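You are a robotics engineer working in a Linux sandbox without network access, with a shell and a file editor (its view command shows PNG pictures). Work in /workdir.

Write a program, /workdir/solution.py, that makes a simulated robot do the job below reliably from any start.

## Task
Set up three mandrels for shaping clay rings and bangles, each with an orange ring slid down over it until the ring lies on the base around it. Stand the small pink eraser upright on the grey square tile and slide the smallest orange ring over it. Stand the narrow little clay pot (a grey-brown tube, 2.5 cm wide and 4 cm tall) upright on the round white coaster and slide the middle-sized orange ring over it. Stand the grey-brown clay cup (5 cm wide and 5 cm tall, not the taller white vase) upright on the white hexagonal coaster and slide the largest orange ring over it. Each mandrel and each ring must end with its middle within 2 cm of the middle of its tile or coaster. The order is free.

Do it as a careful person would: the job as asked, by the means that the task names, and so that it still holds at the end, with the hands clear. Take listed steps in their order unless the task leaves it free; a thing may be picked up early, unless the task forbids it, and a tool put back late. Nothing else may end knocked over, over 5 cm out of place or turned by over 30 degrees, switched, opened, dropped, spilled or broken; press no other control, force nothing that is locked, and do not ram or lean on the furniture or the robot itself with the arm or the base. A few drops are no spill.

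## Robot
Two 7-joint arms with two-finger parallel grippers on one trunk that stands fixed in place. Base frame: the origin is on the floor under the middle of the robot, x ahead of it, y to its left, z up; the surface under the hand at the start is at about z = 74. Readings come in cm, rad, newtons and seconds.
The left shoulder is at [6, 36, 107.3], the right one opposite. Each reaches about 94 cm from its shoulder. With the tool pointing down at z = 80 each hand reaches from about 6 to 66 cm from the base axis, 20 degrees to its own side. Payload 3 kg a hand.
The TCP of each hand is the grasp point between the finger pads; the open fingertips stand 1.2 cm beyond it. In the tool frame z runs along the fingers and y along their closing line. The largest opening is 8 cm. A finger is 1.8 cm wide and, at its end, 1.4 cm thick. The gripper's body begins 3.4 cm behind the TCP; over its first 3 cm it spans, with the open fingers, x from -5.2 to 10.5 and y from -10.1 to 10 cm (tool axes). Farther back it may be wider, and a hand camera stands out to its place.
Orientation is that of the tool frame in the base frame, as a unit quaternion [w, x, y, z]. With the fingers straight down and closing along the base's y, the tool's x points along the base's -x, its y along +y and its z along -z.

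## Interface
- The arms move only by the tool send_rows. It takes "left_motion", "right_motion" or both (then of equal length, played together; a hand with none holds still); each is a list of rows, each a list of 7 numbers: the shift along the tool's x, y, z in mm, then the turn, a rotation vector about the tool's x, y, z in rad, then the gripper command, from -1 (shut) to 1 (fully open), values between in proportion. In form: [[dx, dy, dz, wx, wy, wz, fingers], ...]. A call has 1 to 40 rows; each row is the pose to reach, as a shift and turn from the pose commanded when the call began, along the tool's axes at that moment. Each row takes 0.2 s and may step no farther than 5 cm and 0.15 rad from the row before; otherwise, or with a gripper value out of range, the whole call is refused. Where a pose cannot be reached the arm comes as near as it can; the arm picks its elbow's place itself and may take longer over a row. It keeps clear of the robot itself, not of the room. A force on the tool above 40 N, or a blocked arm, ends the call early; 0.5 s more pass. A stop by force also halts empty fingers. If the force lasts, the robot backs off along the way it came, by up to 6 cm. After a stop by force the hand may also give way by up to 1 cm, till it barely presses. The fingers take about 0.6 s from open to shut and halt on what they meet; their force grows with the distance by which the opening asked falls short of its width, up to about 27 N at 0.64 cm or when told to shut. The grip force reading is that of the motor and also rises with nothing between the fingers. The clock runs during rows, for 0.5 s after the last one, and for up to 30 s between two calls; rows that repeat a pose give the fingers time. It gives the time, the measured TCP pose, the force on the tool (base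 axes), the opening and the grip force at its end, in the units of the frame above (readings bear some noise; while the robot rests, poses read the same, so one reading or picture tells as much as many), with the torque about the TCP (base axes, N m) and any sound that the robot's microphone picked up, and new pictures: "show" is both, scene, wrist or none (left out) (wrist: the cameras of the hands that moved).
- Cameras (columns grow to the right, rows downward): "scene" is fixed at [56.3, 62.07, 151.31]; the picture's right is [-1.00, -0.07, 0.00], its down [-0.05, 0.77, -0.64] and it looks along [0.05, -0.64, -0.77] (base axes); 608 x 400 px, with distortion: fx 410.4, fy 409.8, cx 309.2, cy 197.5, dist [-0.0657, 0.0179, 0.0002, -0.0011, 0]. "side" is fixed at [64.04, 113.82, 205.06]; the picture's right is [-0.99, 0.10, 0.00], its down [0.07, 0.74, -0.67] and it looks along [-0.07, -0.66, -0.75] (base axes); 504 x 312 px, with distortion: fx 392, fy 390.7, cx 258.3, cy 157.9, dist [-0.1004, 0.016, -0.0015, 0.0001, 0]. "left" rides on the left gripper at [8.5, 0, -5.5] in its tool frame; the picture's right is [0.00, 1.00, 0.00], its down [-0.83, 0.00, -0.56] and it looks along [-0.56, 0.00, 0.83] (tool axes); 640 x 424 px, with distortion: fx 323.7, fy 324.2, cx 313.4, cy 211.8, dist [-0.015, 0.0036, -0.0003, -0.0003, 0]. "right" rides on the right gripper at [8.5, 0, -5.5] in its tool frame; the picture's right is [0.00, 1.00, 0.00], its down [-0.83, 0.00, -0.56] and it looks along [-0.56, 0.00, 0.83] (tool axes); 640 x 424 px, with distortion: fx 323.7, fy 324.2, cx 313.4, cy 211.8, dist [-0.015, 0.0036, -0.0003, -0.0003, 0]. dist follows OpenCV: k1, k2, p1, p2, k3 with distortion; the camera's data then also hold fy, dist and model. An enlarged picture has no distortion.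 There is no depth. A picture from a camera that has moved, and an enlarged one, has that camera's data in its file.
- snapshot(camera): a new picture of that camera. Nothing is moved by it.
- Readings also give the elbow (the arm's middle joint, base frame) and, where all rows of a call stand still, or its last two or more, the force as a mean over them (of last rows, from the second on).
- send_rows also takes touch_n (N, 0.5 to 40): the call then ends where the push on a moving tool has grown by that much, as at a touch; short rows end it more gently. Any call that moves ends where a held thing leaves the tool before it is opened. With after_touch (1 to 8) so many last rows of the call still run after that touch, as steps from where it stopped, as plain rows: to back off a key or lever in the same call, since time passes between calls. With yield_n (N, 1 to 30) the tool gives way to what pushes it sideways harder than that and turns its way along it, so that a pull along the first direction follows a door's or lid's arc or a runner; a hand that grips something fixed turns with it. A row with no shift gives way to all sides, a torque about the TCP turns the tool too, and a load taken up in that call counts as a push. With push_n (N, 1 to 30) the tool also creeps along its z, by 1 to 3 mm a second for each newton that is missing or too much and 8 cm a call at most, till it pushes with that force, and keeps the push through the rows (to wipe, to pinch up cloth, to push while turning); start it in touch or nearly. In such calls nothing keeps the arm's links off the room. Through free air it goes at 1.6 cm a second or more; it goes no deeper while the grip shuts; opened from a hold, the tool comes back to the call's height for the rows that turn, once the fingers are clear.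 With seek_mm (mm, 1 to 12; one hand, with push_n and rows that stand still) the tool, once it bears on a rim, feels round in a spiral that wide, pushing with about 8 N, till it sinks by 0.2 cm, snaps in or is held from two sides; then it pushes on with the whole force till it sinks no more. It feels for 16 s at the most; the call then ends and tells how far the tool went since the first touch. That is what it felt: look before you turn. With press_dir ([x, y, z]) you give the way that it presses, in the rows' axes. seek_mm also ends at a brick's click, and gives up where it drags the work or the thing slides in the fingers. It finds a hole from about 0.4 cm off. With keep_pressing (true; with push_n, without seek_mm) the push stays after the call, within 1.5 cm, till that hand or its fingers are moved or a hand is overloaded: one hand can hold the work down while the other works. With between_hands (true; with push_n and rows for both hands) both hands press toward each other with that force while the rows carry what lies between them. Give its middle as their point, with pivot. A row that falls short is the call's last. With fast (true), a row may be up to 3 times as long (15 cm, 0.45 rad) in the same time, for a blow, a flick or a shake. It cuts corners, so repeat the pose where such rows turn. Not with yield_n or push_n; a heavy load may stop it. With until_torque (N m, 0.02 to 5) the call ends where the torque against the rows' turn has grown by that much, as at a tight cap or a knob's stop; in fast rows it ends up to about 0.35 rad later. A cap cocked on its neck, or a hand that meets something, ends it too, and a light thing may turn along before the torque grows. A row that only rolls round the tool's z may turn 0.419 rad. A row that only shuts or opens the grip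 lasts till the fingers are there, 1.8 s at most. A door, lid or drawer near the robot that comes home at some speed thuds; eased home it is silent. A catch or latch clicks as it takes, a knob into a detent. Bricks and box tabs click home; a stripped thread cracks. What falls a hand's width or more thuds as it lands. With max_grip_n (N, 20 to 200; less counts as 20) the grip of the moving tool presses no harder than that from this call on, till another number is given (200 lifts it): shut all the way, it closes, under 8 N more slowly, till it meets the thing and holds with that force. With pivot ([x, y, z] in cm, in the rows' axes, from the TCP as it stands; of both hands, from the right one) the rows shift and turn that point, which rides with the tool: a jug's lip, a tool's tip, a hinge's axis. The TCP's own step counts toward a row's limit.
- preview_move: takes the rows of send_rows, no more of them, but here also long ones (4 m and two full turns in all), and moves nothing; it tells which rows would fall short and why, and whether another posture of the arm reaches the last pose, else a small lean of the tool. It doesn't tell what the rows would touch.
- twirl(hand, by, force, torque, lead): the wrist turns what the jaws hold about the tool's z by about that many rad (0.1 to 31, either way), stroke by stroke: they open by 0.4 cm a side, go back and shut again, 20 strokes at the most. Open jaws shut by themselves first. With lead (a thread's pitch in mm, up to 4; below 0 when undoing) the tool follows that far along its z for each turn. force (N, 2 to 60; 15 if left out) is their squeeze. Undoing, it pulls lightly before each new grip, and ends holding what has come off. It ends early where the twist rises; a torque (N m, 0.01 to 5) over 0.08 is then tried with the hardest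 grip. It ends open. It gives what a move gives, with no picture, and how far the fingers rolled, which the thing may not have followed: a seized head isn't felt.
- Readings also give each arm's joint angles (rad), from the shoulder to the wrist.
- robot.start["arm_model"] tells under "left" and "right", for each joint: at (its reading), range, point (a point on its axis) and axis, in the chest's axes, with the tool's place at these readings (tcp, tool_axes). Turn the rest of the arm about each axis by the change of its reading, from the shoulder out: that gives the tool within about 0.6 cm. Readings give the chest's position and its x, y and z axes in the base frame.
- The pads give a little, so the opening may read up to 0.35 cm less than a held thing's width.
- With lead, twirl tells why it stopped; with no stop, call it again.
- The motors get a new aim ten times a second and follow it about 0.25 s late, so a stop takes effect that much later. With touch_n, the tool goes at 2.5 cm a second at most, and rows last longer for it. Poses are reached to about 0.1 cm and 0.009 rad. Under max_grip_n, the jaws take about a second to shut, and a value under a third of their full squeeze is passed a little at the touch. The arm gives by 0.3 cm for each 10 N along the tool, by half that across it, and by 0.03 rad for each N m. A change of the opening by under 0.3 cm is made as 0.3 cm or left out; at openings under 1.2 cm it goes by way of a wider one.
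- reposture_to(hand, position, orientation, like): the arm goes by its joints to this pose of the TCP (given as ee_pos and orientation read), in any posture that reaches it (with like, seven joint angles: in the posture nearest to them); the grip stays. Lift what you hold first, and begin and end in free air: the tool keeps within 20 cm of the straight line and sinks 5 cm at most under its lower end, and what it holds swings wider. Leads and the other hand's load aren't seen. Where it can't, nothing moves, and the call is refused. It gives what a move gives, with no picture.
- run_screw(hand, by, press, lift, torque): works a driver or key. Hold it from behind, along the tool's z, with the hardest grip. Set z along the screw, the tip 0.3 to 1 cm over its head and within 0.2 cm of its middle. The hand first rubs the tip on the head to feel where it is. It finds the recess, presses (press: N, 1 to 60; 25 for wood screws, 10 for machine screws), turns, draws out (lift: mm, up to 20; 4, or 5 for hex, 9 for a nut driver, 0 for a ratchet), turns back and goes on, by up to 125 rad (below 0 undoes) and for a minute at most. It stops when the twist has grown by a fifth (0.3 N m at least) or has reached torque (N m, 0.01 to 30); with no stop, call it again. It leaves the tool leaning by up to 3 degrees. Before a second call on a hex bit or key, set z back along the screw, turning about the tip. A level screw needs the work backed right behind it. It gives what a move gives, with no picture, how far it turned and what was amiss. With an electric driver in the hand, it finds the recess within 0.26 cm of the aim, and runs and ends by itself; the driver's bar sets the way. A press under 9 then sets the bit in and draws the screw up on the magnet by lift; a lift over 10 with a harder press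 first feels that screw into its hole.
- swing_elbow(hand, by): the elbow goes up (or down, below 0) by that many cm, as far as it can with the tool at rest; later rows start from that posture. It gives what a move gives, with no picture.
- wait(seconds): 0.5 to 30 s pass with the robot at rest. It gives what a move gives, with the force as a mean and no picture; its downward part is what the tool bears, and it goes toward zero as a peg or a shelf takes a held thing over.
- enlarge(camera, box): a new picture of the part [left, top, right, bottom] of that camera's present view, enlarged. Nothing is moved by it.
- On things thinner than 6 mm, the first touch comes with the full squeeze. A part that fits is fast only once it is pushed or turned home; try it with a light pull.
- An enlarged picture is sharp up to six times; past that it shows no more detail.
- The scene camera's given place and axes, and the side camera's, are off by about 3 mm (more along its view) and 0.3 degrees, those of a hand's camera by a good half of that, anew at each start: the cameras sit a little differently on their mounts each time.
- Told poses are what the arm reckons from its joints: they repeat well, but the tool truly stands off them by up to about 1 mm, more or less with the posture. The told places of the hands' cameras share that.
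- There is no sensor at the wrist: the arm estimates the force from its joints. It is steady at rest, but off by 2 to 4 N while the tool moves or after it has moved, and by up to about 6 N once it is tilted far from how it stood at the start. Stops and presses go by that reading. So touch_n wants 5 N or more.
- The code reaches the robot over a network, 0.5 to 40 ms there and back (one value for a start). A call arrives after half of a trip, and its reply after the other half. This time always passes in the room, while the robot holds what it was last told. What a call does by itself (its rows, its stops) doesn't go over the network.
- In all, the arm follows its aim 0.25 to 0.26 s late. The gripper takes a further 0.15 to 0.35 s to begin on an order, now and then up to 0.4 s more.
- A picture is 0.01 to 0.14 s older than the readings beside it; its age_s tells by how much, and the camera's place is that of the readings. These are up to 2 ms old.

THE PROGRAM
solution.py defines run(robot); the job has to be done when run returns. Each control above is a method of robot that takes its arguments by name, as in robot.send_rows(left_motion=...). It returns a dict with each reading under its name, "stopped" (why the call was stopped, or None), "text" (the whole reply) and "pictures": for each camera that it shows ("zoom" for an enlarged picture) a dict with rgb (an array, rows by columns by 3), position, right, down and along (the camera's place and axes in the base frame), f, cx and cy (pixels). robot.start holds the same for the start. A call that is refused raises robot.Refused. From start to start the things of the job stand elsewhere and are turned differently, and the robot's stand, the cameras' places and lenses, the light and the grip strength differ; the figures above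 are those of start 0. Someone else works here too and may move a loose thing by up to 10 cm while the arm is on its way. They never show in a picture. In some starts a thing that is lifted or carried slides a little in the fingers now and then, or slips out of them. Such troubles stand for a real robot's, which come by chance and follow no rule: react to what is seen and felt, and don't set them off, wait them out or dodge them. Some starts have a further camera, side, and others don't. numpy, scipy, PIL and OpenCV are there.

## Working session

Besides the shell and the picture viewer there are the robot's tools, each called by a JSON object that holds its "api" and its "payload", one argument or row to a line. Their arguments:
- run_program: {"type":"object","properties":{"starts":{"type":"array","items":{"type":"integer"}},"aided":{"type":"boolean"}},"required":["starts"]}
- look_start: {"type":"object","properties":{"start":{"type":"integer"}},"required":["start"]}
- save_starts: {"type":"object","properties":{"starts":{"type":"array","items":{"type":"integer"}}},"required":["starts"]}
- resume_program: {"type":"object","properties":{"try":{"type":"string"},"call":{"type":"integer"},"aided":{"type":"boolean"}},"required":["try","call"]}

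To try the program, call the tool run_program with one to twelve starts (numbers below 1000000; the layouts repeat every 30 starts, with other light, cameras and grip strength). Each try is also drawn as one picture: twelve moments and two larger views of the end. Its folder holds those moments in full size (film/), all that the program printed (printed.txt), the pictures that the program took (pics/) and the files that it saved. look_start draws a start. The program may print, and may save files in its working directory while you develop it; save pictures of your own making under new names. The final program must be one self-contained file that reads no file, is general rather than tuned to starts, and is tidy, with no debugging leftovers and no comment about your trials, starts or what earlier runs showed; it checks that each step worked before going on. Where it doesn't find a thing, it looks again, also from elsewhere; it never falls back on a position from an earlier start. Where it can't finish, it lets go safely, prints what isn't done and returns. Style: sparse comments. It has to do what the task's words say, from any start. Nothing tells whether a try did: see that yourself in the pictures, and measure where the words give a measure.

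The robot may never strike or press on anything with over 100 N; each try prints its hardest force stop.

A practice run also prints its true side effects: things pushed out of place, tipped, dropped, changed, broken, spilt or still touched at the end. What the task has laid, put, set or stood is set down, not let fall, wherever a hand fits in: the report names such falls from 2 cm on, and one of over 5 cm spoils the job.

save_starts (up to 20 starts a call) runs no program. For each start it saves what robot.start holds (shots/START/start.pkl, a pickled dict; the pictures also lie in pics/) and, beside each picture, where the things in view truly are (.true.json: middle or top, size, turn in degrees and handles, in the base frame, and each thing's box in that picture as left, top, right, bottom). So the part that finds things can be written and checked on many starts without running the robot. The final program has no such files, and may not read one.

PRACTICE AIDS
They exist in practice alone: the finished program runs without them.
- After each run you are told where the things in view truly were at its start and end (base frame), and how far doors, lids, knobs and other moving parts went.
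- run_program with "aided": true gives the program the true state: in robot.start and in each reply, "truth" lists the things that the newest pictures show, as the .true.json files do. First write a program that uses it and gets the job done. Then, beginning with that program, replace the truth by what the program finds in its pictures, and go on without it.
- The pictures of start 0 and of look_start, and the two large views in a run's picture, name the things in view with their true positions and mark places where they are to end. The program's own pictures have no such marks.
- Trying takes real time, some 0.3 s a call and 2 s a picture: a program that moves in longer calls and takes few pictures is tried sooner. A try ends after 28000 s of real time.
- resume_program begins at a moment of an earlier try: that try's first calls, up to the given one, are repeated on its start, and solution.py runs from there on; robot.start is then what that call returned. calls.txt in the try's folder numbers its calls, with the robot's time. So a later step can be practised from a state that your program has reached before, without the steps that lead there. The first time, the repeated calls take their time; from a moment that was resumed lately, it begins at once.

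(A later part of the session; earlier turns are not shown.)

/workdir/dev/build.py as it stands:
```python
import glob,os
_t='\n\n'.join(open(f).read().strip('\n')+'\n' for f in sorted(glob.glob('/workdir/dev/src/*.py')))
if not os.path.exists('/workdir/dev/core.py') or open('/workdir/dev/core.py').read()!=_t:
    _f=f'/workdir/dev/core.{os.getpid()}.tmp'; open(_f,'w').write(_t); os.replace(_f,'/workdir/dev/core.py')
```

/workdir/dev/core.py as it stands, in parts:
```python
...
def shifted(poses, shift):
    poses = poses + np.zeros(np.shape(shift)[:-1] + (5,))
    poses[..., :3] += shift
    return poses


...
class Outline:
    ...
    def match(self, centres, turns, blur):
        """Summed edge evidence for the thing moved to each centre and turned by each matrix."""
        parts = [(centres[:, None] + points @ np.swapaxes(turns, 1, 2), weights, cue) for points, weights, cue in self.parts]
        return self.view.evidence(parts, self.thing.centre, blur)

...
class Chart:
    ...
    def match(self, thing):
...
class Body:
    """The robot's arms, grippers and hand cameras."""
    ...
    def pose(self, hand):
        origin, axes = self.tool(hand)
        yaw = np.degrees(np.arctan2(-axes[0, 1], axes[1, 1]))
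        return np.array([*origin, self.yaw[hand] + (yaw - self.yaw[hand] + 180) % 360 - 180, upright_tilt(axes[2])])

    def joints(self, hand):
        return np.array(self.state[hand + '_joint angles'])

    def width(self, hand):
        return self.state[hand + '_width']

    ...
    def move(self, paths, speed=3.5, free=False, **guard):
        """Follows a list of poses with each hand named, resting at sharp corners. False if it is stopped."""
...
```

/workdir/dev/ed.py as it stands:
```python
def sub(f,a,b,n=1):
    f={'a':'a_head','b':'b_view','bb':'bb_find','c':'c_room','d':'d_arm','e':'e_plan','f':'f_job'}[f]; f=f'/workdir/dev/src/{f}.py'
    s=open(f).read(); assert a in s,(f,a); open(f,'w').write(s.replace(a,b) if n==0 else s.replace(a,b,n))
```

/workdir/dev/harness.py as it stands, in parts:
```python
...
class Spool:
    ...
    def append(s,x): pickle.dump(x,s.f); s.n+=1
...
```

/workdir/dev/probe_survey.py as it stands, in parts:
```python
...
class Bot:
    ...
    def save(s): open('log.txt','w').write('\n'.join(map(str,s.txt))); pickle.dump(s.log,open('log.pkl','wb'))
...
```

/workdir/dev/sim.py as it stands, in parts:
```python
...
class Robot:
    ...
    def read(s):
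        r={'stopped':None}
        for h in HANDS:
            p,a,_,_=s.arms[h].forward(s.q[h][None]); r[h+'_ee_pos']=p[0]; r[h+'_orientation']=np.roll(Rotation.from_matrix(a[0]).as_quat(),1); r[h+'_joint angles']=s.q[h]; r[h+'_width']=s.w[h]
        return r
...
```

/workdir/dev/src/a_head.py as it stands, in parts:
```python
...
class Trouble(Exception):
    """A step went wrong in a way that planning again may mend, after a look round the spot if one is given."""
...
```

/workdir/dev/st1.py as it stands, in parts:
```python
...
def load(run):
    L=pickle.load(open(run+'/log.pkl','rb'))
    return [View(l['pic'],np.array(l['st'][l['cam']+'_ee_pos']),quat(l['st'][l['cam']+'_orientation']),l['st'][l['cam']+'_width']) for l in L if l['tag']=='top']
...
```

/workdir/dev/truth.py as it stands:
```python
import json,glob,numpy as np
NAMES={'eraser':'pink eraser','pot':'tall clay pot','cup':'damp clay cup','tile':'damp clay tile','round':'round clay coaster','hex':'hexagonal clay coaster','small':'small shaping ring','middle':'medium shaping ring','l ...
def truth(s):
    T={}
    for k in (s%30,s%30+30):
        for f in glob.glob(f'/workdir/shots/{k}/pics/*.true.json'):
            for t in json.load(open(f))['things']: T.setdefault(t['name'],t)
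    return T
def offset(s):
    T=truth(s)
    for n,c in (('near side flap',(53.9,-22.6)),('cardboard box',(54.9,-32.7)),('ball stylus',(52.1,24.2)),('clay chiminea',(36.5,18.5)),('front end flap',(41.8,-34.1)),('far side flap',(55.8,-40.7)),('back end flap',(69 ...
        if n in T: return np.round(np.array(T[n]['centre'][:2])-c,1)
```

```bash
cd /workdir && python3 - <<'EOF'
import json,glob,re
import numpy as np
L=open('runs/037_start1003/calls.txt').read().splitlines()
pics=[]
for f in sorted(glob.glob('runs/037_start1003/pics/*.json')):
    n=int(f.split('/')[-1][:3]); d=json.load(open(f))
    if n>0: pics.append((n,f.split('_')[-1][:-5],np.round(d['position'],1).tolist(),np.round(d['along'],2).tolist()))
it=iter(pics); out=[]
for l in L:
    m=re.match(r'(\d+) ([\d.]+) s (\w+)',l)
    n=int(m[1])
    if m[3]=='snapshot':
        p=next(it)
        if n>=45: out.append(f'| {n} {m[2]} {p[0]} {p[1]} {p[2]}\n')
    elif n>=45: out.append(f'{n}:{m[2]}{m[3][0]} ')
print(''.join(out))
EOF
```

```text
| 45 76.2 53 left [23.6, -29.0, 84.4]
46:78.6s | 47 78.6 56 left [23.7, -28.9, 81.1]
48:82.3s 49:83.4s | 50 83.4 59 left [26.6, -30.0, 77.3]
51:84.8s 52:87.3s 53:89.3s 54:90.5r 55:92.4s 56:94.3s 57:95.7r 58:97.4s | 59 97.4 71 left [60.6, -1.7, 82.6]
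60:100.8s | 61 100.8 74 left [60.4, -4.6, 79.1]
62:101.9s 63:103.6s | 64 103.6 77 left [60.4, -4.8, 78.0]
65:104.8s 66:107.1s | 67 107.2 81 left [60.4, -1.7, 82.5]
68:110.8s 69:112.0r 70:113.3s | 71 113.3 86 left [66.3, 13.0, 83.2]
72:115.8s | 73 115.8 88 left [66.3, 12.9, 79.3]
74:118.2s 75:119.9s | 76 119.9 92 left [66.2, 12.8, 76.4]
77:120.9s 78:123.2s 79:124.9s | 80 124.9 96 left [60.3, -1.8, 83.1]
81:128.2s | 82 128.2 99 left [60.4, -4.8, 80.2]
83:129.2s 84:132.1s | 85 132.1 102 left [60.4, -4.8, 77.0]
86:133.4s 87:135.9s | 88 135.9 106 left [60.3, -1.8, 83.2]
89:139.7s 90:141.2s 91:142.8r | 92 142.8 110 left [36.8, 11.0, 89.8]
93:145.4s | 94 145.4 113 left [36.8, 10.9, 85.8]
95:147.8s 96:149.0s | 97 149.0 116 left [36.9, 11.0, 82.7]
98:150.0s 99:152.1s 100:153.4s | 101 153.4 121 left [47.0, 5.7, 88.2]
102:156.1s | 103 156.1 123 left [46.9, 5.5, 84.7]
104:157.1s 105:158.7s | 106 158.7 126 left [47.0, 5.6, 83.9]
107:159.9s 108:161.6s | 109 161.6 130 left [46.9, 5.6, 88.2]
110:165.0s | 111 165.0 132 left [59.0, 7.9, 88.3]
112:167.5s | 113 167.5 134 left [58.9, 7.9, 84.3]
114:169.9s 115:171.5s | 116 171.5 138 left [58.8, 7.8, 81.3]
117:172.5s 118:174.8s 119:176.6s | 120 176.6 142 left [46.2, 5.9, 89.6]
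121:179.2s | 122 179.2 144 left [46.4, 6.0, 86.5]
123:180.2s 124:184.3s | 125 184.3 148 left [46.4, 5.9, 82.0]
126:186.0s 127:188.1s | 128 188.1 151 left [46.4, 5.9, 89.6]
129:191.7s 130:193.4s 131:194.7r | 132 194.7 156 left [48.9, -3.0, 85.6]
133:197.1s | 134 197.1 158 left [48.7, -3.0, 82.3]
135:200.8s 136:202.5s | 137 202.5 161 left [48.7, -6.0, 78.5]
138:203.9s 139:206.4s 140:207.0s 141:209.1s | 142 209.1 167 left [53.4, -2.7, 90.4]
143:210.9s | 144 210.9 169 left [53.8, 0.0, 93.3]
145:212.6s 146:213.9s | 147 213.9 172 left [51.6, -9.2, 98.3]
148:221.4s 149:224.0s 150:225.8s 151:227.3r 152:229.0s 153:230.8s 154:232.2r 155:234.3s 156:236.1s 157:237.6s 158:239.1s | 159 239.2 186 right [48.5, -2.8, 90.5]
160:241.8s | 161 241.8 188 right [48.6, -2.9, 86.5]
162:244.3s 163:246.3s | 164 246.3 191 right [48.6, -2.9, 83.4]
165:247.3s 166:250.0s 167:250.8s 168:252.8s 169:254.1s | 170 254.1 198 right [56.0, -2.4, 95.4]
171:255.7s | 172 255.7 200 right [55.1, 2.8, 90.4]
173:258.3s 174:259.6r 175:260.7s | 176 260.7 205 right [52.4, -8.6, 98.2]
177:265.0s 178:267.5s 179:269.2s 180:270.7s 181:272.9s 182:274.9s 183:276.4r 184:278.3s 185:280.0s | 186 280.1 216 left [53.9, -1.2, 90.5]
187:282.7s | 188 282.7 218 left [53.9, -1.4, 86.7]
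189:285.1s 190:286.8s | 191 286.8 221 left [53.8, -1.3, 83.5]
192:287.8s 193:290.1s 194:290.9s 195:293.1s 196:294.8s 197:296.3s | 198 296.3 229 left [62.1, -0.6, 93.2]
199:297.8s | 200 297.8 231 left [62.2, 4.4, 93.2]
201:299.4s 202:300.6s | 203 300.6 234 left [62.2, -5.6, 98.2]
204:307.5s 205:309.4s 206:311.1s 207:312.8s 208:314.3s 209:317.1s 210:318.8s 211:320.6s 212:322.3s | 213 322.3 245 right [61.6, -11.3, 93.4]
214:324.9s | 215 324.9 248 right [61.7, -11.3, 89.5]
216:328.1s 217:329.7s | 218 329.7 251 right [61.7, -11.3, 86.5]
219:330.7s 220:333.0s 221:334.5s | 222 334.5 255 right [71.2, -7.8, 91.5]
223:337.3s | 224 337.3 257 right [71.3, -7.6, 87.8]
225:338.3s 226:340.0s | 227 340.1 260 right [71.5, -7.7, 86.5]
228:341.3s 229:343.0s | 230 343.0 264 right [71.3, -7.8, 91.2]
231:346.1s 232:348.3s 233:350.0s 234:351.7s 235:353.7s 236:355.7s 237:357.2s 238:358.7s | 239 358.7 273 left [56.8, 22.2, 88.6]
240:361.3s | 241 361.3 276 left [56.7, 22.1, 84.7]
242:363.7s 243:365.2s | 244 365.2 279 left [56.7, 22.3, 81.6]
245:366.2s 246:368.9s 247:370.4s 248:371.9s | 249 372.0 284 left [59.5, -8.0, 90.9]
250:374.5s | 251 374.6 286 left [59.3, -8.0, 87.8]
252:375.6s 253:380.3s | 254 380.3 290 left [59.4, -8.0, 82.2]
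255:381.5s 256:383.9s | 257 383.9 293 left [59.3, -8.0, 90.8]
258:386.1s 259:388.1s 260:389.8s 261:391.5s 262:393.1r 263:394.6s 264:396.6s 265:398.4s 266:400.1s | 267 400.1 303 right [48.6, -15.9, 105.2]
268:402.8s 269:404.1s | 270 404.1 307 right [49.5, 0.6, 90.5]
271:406.8s 272:408.3s 273:409.5r 274:411.0s | 275 411.0 312 right [60.8, -9.6, 93.2]
276:413.9s 277:415.9s 278:417.8s 279:419.6s 
```

```bash
cd /workdir && python3 - <<'EOF'
from PIL import Image, ImageDraw
import glob
ns=[161,167,172,191,198,200,221,229,234]
W,H=480,318
im=Image.new('RGB',(W*3,H*3))
for i,n in enumerate(ns):
    f=glob.glob(f'runs/037_start1003/pics/{n:03d}_*.png')[0]
    p=Image.open(f).convert('RGB').resize((W,H)); ImageDraw.Draw(p).text((4,4),f.split('/')[-1],fill=(255,255,0))
    im.paste(p,(W*(i%3),H*(i//3)))
im.save('dev/m1.png')
EOF
```

```text
(no output)
```

View /workdir/dev/m1.png

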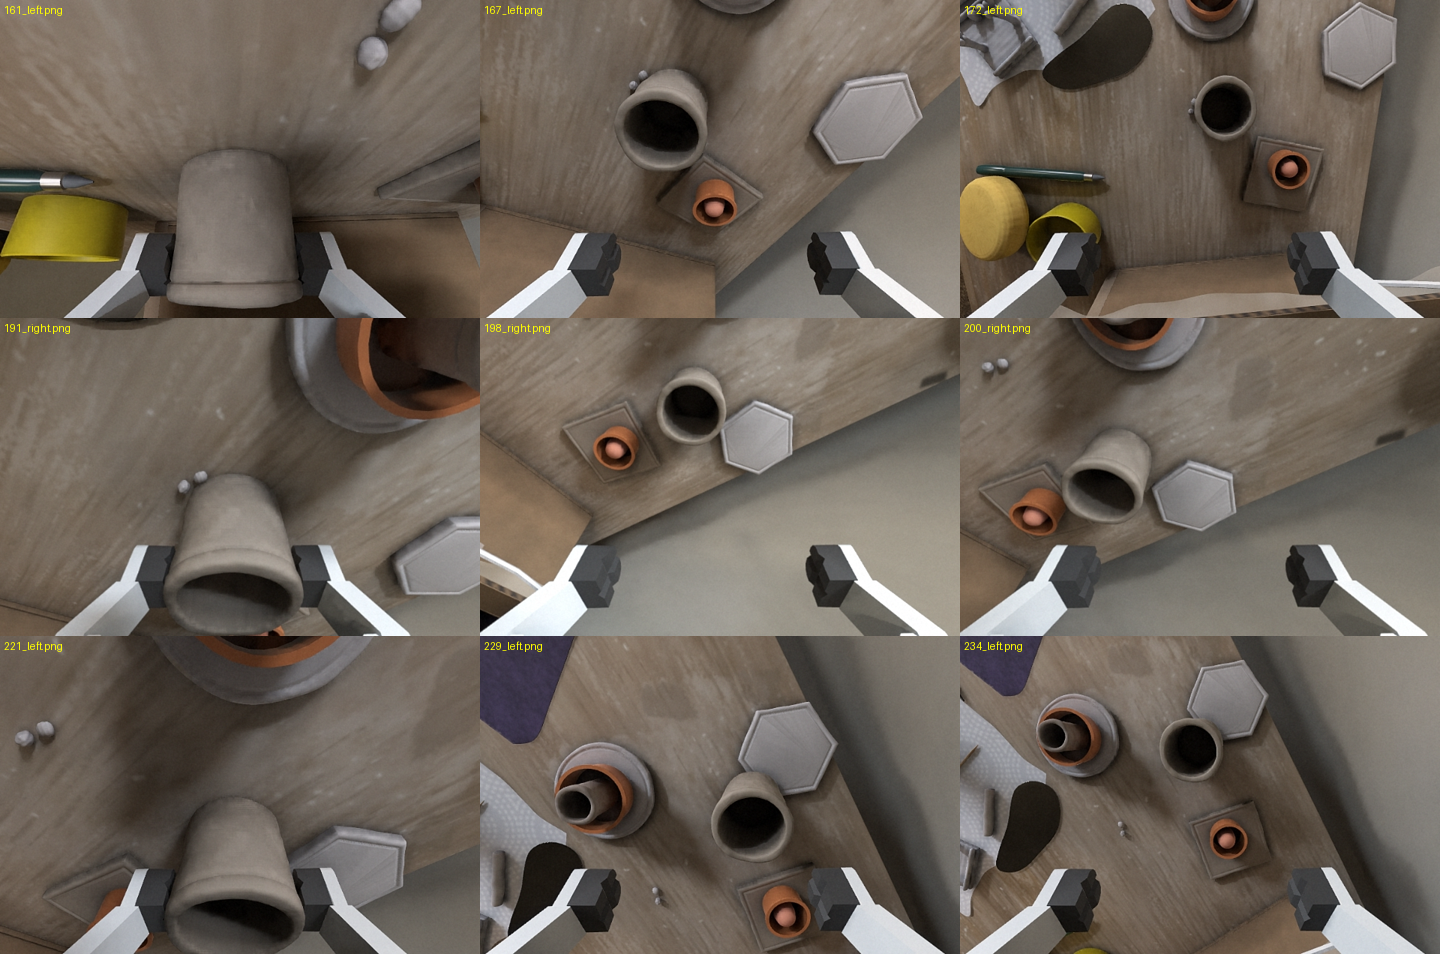

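```bash
cd /workdir && cp solution.py dev/final_037.py && cat > solution.py <<'EOF'
def run(robot):
    s = robot.start
    print(s.get('stopped'), {k: s[k] for k in s if k.endswith(('ee_pos', 'width', 'finger_force', '_force'))})
    print([l for l in s.get('text', '').splitlines() if 'sound' in l or 'thud' in l])
EOF
```

```text
(no output)
```

{"api": "resume_program", "payload": {
  "try": "runs/037_start1003",
  "call": 166
}}

```text
start 1003: the program ran to its end; ended at 250 s after 0 calls; force stops 0; side effects: none; picture: runs/038_start1003/film.png
truly, at the start (base frame, cm): pink eraser middle [36.1, -33.4, 75.2], turned 16.0 degrees; damp clay tile middle [60.5, -16.0, 74.3], turned 80.0 degrees; small shaping ring middle [61.1, 4.0, 75.0], turned -155.0 degrees; tall clay pot middle [44.3, 6.7, 76.1], turned 173.0 degrees; round clay coaster middle [53.0, 0.5, 74.3], turned -90.0 degrees; medium shaping ring middle [67.3, 6.5, 75.0], turned 94.0 degrees; damp clay cup middle [48.8, -16.3, 76.5], turned -100.0 degrees; hexagonal clay coaster middle [66.7, -3.9, 74.3], turned 99.0 degrees; large shaping ring middle [64.7, 19.4, 75.0], turned -76.0 degrees; near side flap middle [53.9, -22.6, 87.1], turned to 78.0 degrees (shut -90.0, open 78.0); front end flap middle [41.8, -34.1, 89.2], turned to 22.0 degrees (shut -90.0, open 22.0); back end flap middle [69.2, -31.1, 88.3], turned to 48.0 degrees (shut -90.0, open 48.0); far side flap middle [55.8, -40.7, 89.4], turned to 26.0 degrees (shut -90.0, open 26.0); sandpaper middle [52.8, 16.9, 74.5], its own corners [[47.7, 22.5, 74.8], [49.0, 7.2, 74.0], [60.7, 12.7, 74.2], [55.3, 26.6, 75.5]], 100% lying open; ball stylus middle [52.1, 24.2, 74.5], turned -61.0 degrees; packing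 paper middle [63.7, -34.2, 81.2], its own corners [[63.0, -28.4, 74.4], [61.1, -37.9, 74.4], [61.1, -38.0, 85.9], [63.5, -28.2, 86.8]], 11% lying open
truly, at the end (base frame, cm): pink eraser middle [60.4, -14.9, 75.9], turned -54.0 degrees; damp clay tile middle [60.5, -16.0, 74.3], turned 80.0 degrees; small shaping ring middle [60.5, -14.9, 75.7], turned -129.0 degrees; tall clay pot middle [53.0, 0.5, 76.7], turned 163.0 degrees; round clay coaster middle [53.0, 0.5, 74.3], turned -90.0 degrees; medium shaping ring middle [53.0, 0.4, 75.7], turned 65.0 degrees; damp clay cup middle [60.3, -6.7, 76.5], turned -77.0 degrees; hexagonal clay coaster middle [66.7, -3.9, 74.3], turned 99.0 degrees; large shaping ring middle [64.7, 19.4, 75.0], turned -76.0 degrees; clay crumb middle [51.6, -8.8, 74.2], turned -91.0 degrees; clay crumb middle [51.3, -9.7, 74.3], turned -51.0 degrees; near side flap middle [53.9, -22.6, 87.1], turned to 78.0 degrees (shut -90.0, open 78.0); steel pottery rib middle [42.5, -3.9, 74.1], turned -90.0 degrees; clay coil middle [40.8, -1.0, 74.5], turned -132.0 degrees; sandpaper middle [52.8, 16.9, 74.5], its own corners [[47.7, 22.5, 74.8], [49.0, 7.2, 74.0], [60.7, 12.7, 74.2], [55.3, 26.6, 75.5]], 100% lying open; steel modelling tool middle [45.6, 13.1, 74.3], turned 91.0 degrees
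truly, parts that move: near side flap turns from -90 (shut) to 78 (open) degrees: 78 at the start, 78 to 78 on the way, 78 at the end; front end flap turns from -90 (shut) to 22 (open) degrees: 22 at the start, 22 to 22 on the way, 22 at the end; back end flap turns from -90 (shut) to 48 (open) degrees: 48 at the start, 48 to 48 on the way, 48 at the end; far side flap turns from -90 (shut) to 26 (open) degrees: 26 at the start, 26 to 26 on the way, 26 at the end
stopped in row 6 (right hand): the held thing left the tool; the commanded pose is now the measured one {'left_ee_pos': [48.04, 61.93, 108.02], 'left_force': [-0.7, 1.4, 1.5], 'left_width': 7.96, 'left_finger_force': 0.0, 'right_ee_pos': [60.39, -6.58, 80.7], 'right_force': [1.1, 0.5, -0.5], 'right_width': 3.4, 'right_finger_force': 0.1}
[]
```

{"api": "resume_program", "payload": {
  "try": "runs/037_start1003",
  "call": 167
}}

```text
start 1003: the program ran to its end; ended at 251 s after 0 calls; force stops 0; side effects: none; picture: runs/039_start1003/film.png
truly, at the start (base frame, cm): pink eraser middle [36.1, -33.4, 75.2], turned 16.0 degrees; damp clay tile middle [60.5, -16.0, 74.3], turned 80.0 degrees; small shaping ring middle [61.1, 4.0, 75.0], turned -155.0 degrees; tall clay pot middle [44.3, 6.7, 76.1], turned 173.0 degrees; round clay coaster middle [53.0, 0.5, 74.3], turned -90.0 degrees; medium shaping ring middle [67.3, 6.5, 75.0], turned 94.0 degrees; damp clay cup middle [48.8, -16.3, 76.5], turned -100.0 degrees; hexagonal clay coaster middle [66.7, -3.9, 74.3], turned 99.0 degrees; large shaping ring middle [64.7, 19.4, 75.0], turned -76.0 degrees; near side flap middle [53.9, -22.6, 87.1], turned to 78.0 degrees (shut -90.0, open 78.0); front end flap middle [41.8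, -34.1, 89.2], turned to 22.0 degrees (shut -90.0, open 22.0); back end flap middle [69.2, -31.1, 88.3], turned to 48.0 degrees (shut -90.0, open 48.0); far side flap middle [55.8, -40.7, 89.4], turned to 26.0 degrees (shut -90.0, open 26.0); sandpaper middle [52.8, 16.9, 74.5], its own corners [[47.7, 22.5, 74.8], [49.0, 7.2, 74.0], [60.7, 12.7, 74.2], [55.3, 26.6, 75.5]], 100% lying open; ball stylus middle [52.1, 24.2, 74.5], turned -61.0 degrees; packing paper middle [63.7, -34.2, 81.2], its own corners [[63.0, -28.4, 74.4], [61.1, -37.9, 74.4], [61.1, -38.0, 85.9], [63.5, -28.2, 86.8]], 11% lying open
truly, at the end (base frame, cm): pink eraser middle [60.4, -14.9, 75.9], turned -54.0 degrees; damp clay tile middle [60.5, -16.0, 74.3], turned 80.0 degrees; small shaping ring middle [60.5, -14.9, 75.7], turned -129.0 degrees; tall clay pot middle [53.0, 0.5, 76.7], turned 163.0 degrees; round clay coaster middle [53.0, 0.5, 74.3], turned -90.0 degrees; medium shaping ring middle [53.0, 0.4, 75.7], turned 65.0 degrees; damp clay cup middle [60.3, -6.7, 76.5], turned -77.0 degrees; hexagonal clay coaster middle [66.7, -3.9, 74.3], turned 99.0 degrees; large shaping ring middle [64.7, 19.4, 75.0], turned -76.0 degrees; clay crumb middle [51.6, -8.8, 74.2], turned -91.0 degrees; clay crumb middle [51.3, -9.7, 74.3], turned -51.0 degrees; near side flap middle [53.9, -22.6, 87.1], turned to 78.0 degrees (shut -90.0, open 78.0); steel pottery rib middle [42.5, -3.9, 74.1], turned -90.0 degrees; clay coil middle [40.8, -1.0, 74.5], turned -132.0 degrees; sandpaper middle [52.8, 16.9, 74.5], its own corners [[47.7, 22.5, 74.8], [49.0, 7.2, 74.0], [60.7, 12.7, 74.2], [55.3, 26.6, 75.5]], 100% lying open; art brush middle [64.0, 65.6, 86.6], turned -72.0 degrees
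truly, parts that move: near side flap turns from -90 (shut) to 78 (open) degrees: 78 at the start, 78 to 78 on the way, 78 at the end; front end flap turns from -90 (shut) to 22 (open) degrees: 22 at the start, 22 to 22 on the way, 22 at the end; back end flap turns from -90 (shut) to 48 (open) degrees: 48 at the start, 48 to 48 on the way, 48 at the end; far side flap turns from -90 (shut) to 26 (open) degrees: 26 at the start, 26 to 26 on the way, 26 at the end
stopped in row 1 (right hand): the held thing left the tool; the commanded pose is now the measured one {'left_ee_pos': [48.04, 61.93, 108.02], 'left_force': [-0.7, 1.4, 1.5], 'left_width': 7.96, 'left_finger_force': 0.0, 'right_ee_pos': [60.38, -6.56, 81.09], 'right_force': [1.5, 0.1, 0.2], 'right_width': 0.0, 'right_finger_force': 26.1}
[]
```

```bash
cd /workdir && python3 - <<'EOF'
import sys
sys.path.insert(0,'dev')
from ed import sub
sub('f', "raise Trouble('the hand was stopped on its way', self.body.pose(*paths) if len(paths) == 1 else None)",
         "raise Trouble(self.body.state['stopped'], self.body.pose(*paths) if len(paths) == 1 else None)")
sub('f', "raise Trouble('the hand met something on its way down', route.poses[0])",
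         "raise Trouble(self.body.state['stopped'], route.poses[0])")
sub('f', """                print(f'Trying again: {trouble}.')
""", """                print(f'Trying again: {trouble}.')
                self.body.settle()
""")
EOF
grep -ln "def shoot" dev/src/*.py; cat dev/ed.py; grep -n "wait\|def " dev/harness.py | head -60; ls dev; grep -n "def wait" -r dev/*.py
```

```text
dev/src/d_arm.py
def sub(f,a,b,n=1):
    f={'a':'a_head','b':'b_view','bb':'bb_find','c':'c_room','d':'d_arm','e':'e_plan','f':'f_job'}[f]; f=f'/workdir/dev/src/{f}.py'
    s=open(f).read(); assert a in s,(f,a); open(f,'w').write(s.replace(a,b) if n==0 else s.replace(a,b,n))
5:    def __init__(s): s.f=open('spool.pkl','w+b'); s.n=0
6:    def append(s,x): pickle.dump(x,s.f); s.n+=1
7:    def all(s): s.f.seek(0); out=[pickle.load(s.f) for _ in range(s.n)]; os.remove('spool.pkl'); return out
9:    def __init__(s,robot):
14:    def say(s,*a): print(f"[{s.n} {s.st['t']:.0f}s]",*a,file=s.f,flush=True)
15:    def see(s,rep):
28:    def __getattr__(s,name):
30:        def call(**kw):
46:def fmt(x):
56:def trace(rec,owner,name,tag=False,show=True):
59:    def g(*a,**k):
67:def go(robot,patch=None):
71:    def init2(self,r): init(self,r); rec.job=self
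74:    def err(th,fresh=True):
79:    def find2(name,chart,others,known=None):
84:    def sight2(self,name,views):
90:    def look2(self):
D0.pkl
D12.pkl
D13.pkl
D16.pkl
D25.pkl
D26.pkl
D29.pkl
D4.pkl
D5.pkl
D7.pkl
D8.pkl
D9.pkl
__pycache__
base.py
build.py
cache
core.py
crop.py
ed.py
edge.py
final_037.py
harness.py
ik_test.py
inject.py
lg.py
m1.png
m2.png
m3.png
ml.py
mont.py
mv.py
off.py
probe_flap.py
probe_grip.py
probe_hand.py
probe_survey.py
probe_swing.py
show.py
sim.py
sim2.py
simall.sh
simsome.sh
src
st.sh
st1.py
st2.py
stress.py
summ.py
summ.txt
summ2.py
t2.py
t3.py
t_alt.py
t_awk.py
t_base.py
t_base2.py
t_cal.py
t_cal2.py
t_cand.py
t_cand2.py
t_cart.py
t_ch.py
t_ch2.py
t_ch3.py
t_depth.py
t_edge.py
t_edge2.py
t_edge3.py
t_edge4.py
t_edge5.py
t_edge6.py
t_edge7.py
t_find.py
t_find2.py
t_fing.py
t_fit.py
t_flap.py
t_fp.py
t_fp2.py
t_fp3.py
t_g.py
t_hand.py
t_ik.py
t_j.py
t_lie.py
t_loc.py
t_loc2.py
t_loc3.py
t_looks.py
t_ly2.py
t_ly3.py
t_ly4.py
t_ly5.py
t_ly6.py
t_ly7.py
t_lying.py
t_mem.py
t_mem2.py
t_ph.py
t_plan.py
t_prof.py
t_prof2.py
t_room.py
t_room2.py
t_same.py
t_self.py
t_self2.py
t_tile.py
t_tri.py
t_true.py
t_v.py
truth.py
vis.py
wrapper.py
```

```bash
cd /workdir && python3 - <<'EOF'
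import sys
sys.path.insert(0,'dev')
from ed import sub
sub('d', """    def shoot(self, hand, picture=None):
""", """    def settle(self):
        \"\"\"Gives emptied jaws the time to shut, so that their opening tells whether they hold anything.\"\"\"
        self.state.update(self.robot.wait(seconds=0.5))

    def shoot(self, hand, picture=None):
""")
EOF
python3 dev/build.py; cat > solution.py <<'EOF'
import sys
sys.path.insert(0, '/workdir/dev')
import core
def run(robot):
    b = core.Body(robot)
    print(b.state['stopped'], b.width('right'))
    b.settle()
    print(b.state['stopped'], b.width('right'), b.pose('right'), b.joints('right'), b.state.keys())
    b.asked['right'] = 8.0
    print(b.move({'right': [core.shifted(b.pose('right'), 5 * core.UP)]}), b.state['stopped'], b.width('right'))
EOF
sed -i 's/    b = core.Body(robot)/    b = core.Body.__new__(core.Body); b.robot, b.state, b.yaw, b.asked, b.stuck = robot, dict(robot.start), dict(left=0, right=0), dict(left=8, right=0), set()/' solution.py; diff dev/core.py dev/final_037.py
```

```text
900,903d899
<     def settle(self):
<         """Gives emptied jaws the time to shut, so that their opening tells whether they hold anything."""
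<         self.state.update(self.robot.wait(seconds=0.5))
< 
1212c1208
<             raise Trouble(self.body.state['stopped'], self.body.pose(*paths) if len(paths) == 1 else None)
---
>             raise Trouble('the hand was stopped on its way', self.body.pose(*paths) if len(paths) == 1 else None)
1251c1247
<                 raise Trouble(self.body.state['stopped'], route.poses[0])
---
>                 raise Trouble('the hand met something on its way down', route.poses[0])
1498d1493
<                 self.body.settle()
```

{"api": "resume_program", "payload": {
  "try": "runs/037_start1003",
  "call": 166
}}

```text
start 1003: the program ran to its end; ended at 252 s after 2 calls; force stops 0; side effects: none; picture: runs/040_start1003/film.png
truly, at the start (base frame, cm): pink eraser middle [36.1, -33.4, 75.2], turned 16.0 degrees; damp clay tile middle [60.5, -16.0, 74.3], turned 80.0 degrees; small shaping ring middle [61.1, 4.0, 75.0], turned -155.0 degrees; tall clay pot middle [44.3, 6.7, 76.1], turned 173.0 degrees; round clay coaster middle [53.0, 0.5, 74.3], turned -90.0 degrees; medium shaping ring middle [67.3, 6.5, 75.0], turned 94.0 degrees; damp clay cup middle [48.8, -16.3, 76.5], turned -100.0 degrees; hexagonal clay coaster middle [66.7, -3.9, 74.3], turned 99.0 degrees; large shaping ring middle [64.7, 19.4, 75.0], turned -76.0 degrees; near side flap middle [53.9, -22.6, 87.1], turned to 78.0 degrees (shut -90.0, open 78.0); front end flap middle [41.8, -34.1, 89.2], turned to 22.0 degrees (shut -90.0, open 22.0); back end flap middle [69.2, -31.1, 88.3], turned to 48.0 degrees (shut -90.0, open 48.0); far side flap middle [55.8, -40.7, 89.4], turned to 26.0 degrees (shut -90.0, open 26.0); sandpaper middle [52.8, 16.9, 74.5], its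 own corners [[47.7, 22.5, 74.8], [49.0, 7.2, 74.0], [60.7, 12.7, 74.2], [55.3, 26.6, 75.5]], 100% lying open; ball stylus middle [52.1, 24.2, 74.5], turned -61.0 degrees; packing paper middle [63.7, -34.2, 81.2], its own corners [[63.0, -28.4, 74.4], [61.1, -37.9, 74.4], [61.1, -38.0, 85.9], [63.5, -28.2, 86.8]], 11% lying open
truly, at the end (base frame, cm): pink eraser middle [60.4, -14.9, 75.9], turned -54.0 degrees; damp clay tile middle [60.5, -16.0, 74.3], turned 80.0 degrees; small shaping ring middle [60.5, -14.9, 75.7], turned -129.0 degrees; tall clay pot middle [53.0, 0.5, 76.7], turned 163.0 degrees; round clay coaster middle [53.0, 0.5, 74.3], turned -90.0 degrees; medium shaping ring middle [53.0, 0.4, 75.7], turned 65.0 degrees; damp clay cup middle [60.3, -6.7, 76.5], turned -77.0 degrees; hexagonal clay coaster middle [66.7, -3.9, 74.3], turned 99.0 degrees; large shaping ring middle [64.7, 19.4, 75.0], turned -76.0 degrees; clay crumb middle [51.6, -8.8, 74.2], turned -91.0 degrees; clay crumb middle [51.3, -9.7, 74.3], turned -51.0 degrees; near side flap middle [53.9, -22.6, 87.1], turned to 78.0 degrees (shut -90.0, open 78.0); steel pottery rib middle [42.5, -3.9, 74.1], turned -90.0 degrees; clay coil middle [40.8, -1.0, 74.5], turned -132.0 degrees; art brush middle [64.0, 65.6, 86.6], turned -72.0 degrees; back end flap middle [69.2, -31.1, 88.3], turned to 48.0 degrees (shut -90.0, open 48.0)
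truly, parts that move: near side flap turns from -90 (shut) to 78 (open) degrees: 78 at the start, 78 to 78 on the way, 78 at the end; front end flap turns from -90 (shut) to 22 (open) degrees: 22 at the start, 22 to 22 on the way, 22 at the end; back end flap turns from -90 (shut) to 48 (open) degrees: 48 at the start, 48 to 48 on the way, 48 at the end; far side flap turns from -90 (shut) to 26 (open) degrees: 26 at the start, 26 to 26 on the way, 26 at the end
stopped in row 6 (right hand): the held thing left the tool; the commanded pose is now the measured one 3.4
None 0.0 [ 60.38        -6.58        80.7        -49.2858915    0.11273968] [ 0.236  0.627  0.264  1.934 -0.264  0.62   1.527] dict_keys(['stopped', 'text', 't', 'left_ee_pos', 'left_orientation', 'left_force', 'left_torque', 'left_width', 'left_finger_force', 'left_joint angles', 'left_elbow', 'right_ee_pos', 'right_orientation', 'right_force', 'right_torque', 'right_width', 'right_finger_force', 'right_joint angles', 'right_elbow', "right joints allow a turn about the tool's z of", 'chest position', 'chest axes', 'stopped in row 6 (right hand)', 'pictures', 'arm_model', 'left_mean force', 'right_mean force'])
True None 7.96
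```

```bash
cd /workdir && cp dev/core.py solution.py && cp dev/core.py dev/final_041.py && cat > dev/ends.py <<'EOF'
"""Paste-free check is not possible (truth only in replies); this montages the last film frames instead."""
import sys,glob
from PIL import Image, ImageDraw
runs=sorted(glob.glob(f'/workdir/runs/{sys.argv[1]}_start*'))
W,H=400,300
im=Image.new('RGB',(W*4,H*((len(runs)+3)//4)))
for i,r in enumerate(runs):
    f=sorted(glob.glob(r+'/film/*.png'))[-1]
    p=Image.open(f).convert('RGB'); w,h=p.size
    p=p.crop((int(w*.35),int(h*.15),int(w*.85),int(h*.72))).resize((W,H),Image.LANCZOS)
    ImageDraw.Draw(p).text((4,4),r.split('_')[-1]+' '+f.split('/')[-1],fill=(255,255,0))
    im.paste(p,(W*(i%4),H*(i//4)))
im.save('/workdir/dev/m1.png')
EOF
ls runs/037_start1003/film
```

```text
00_0s.png
01_18s.png
02_67s.png
03_85s.png
04_107s.png
05_128s.png
06_162s.png
07_195s.png
08_247s.png
09_290s.png
10_361s.png
11_420s.png
```

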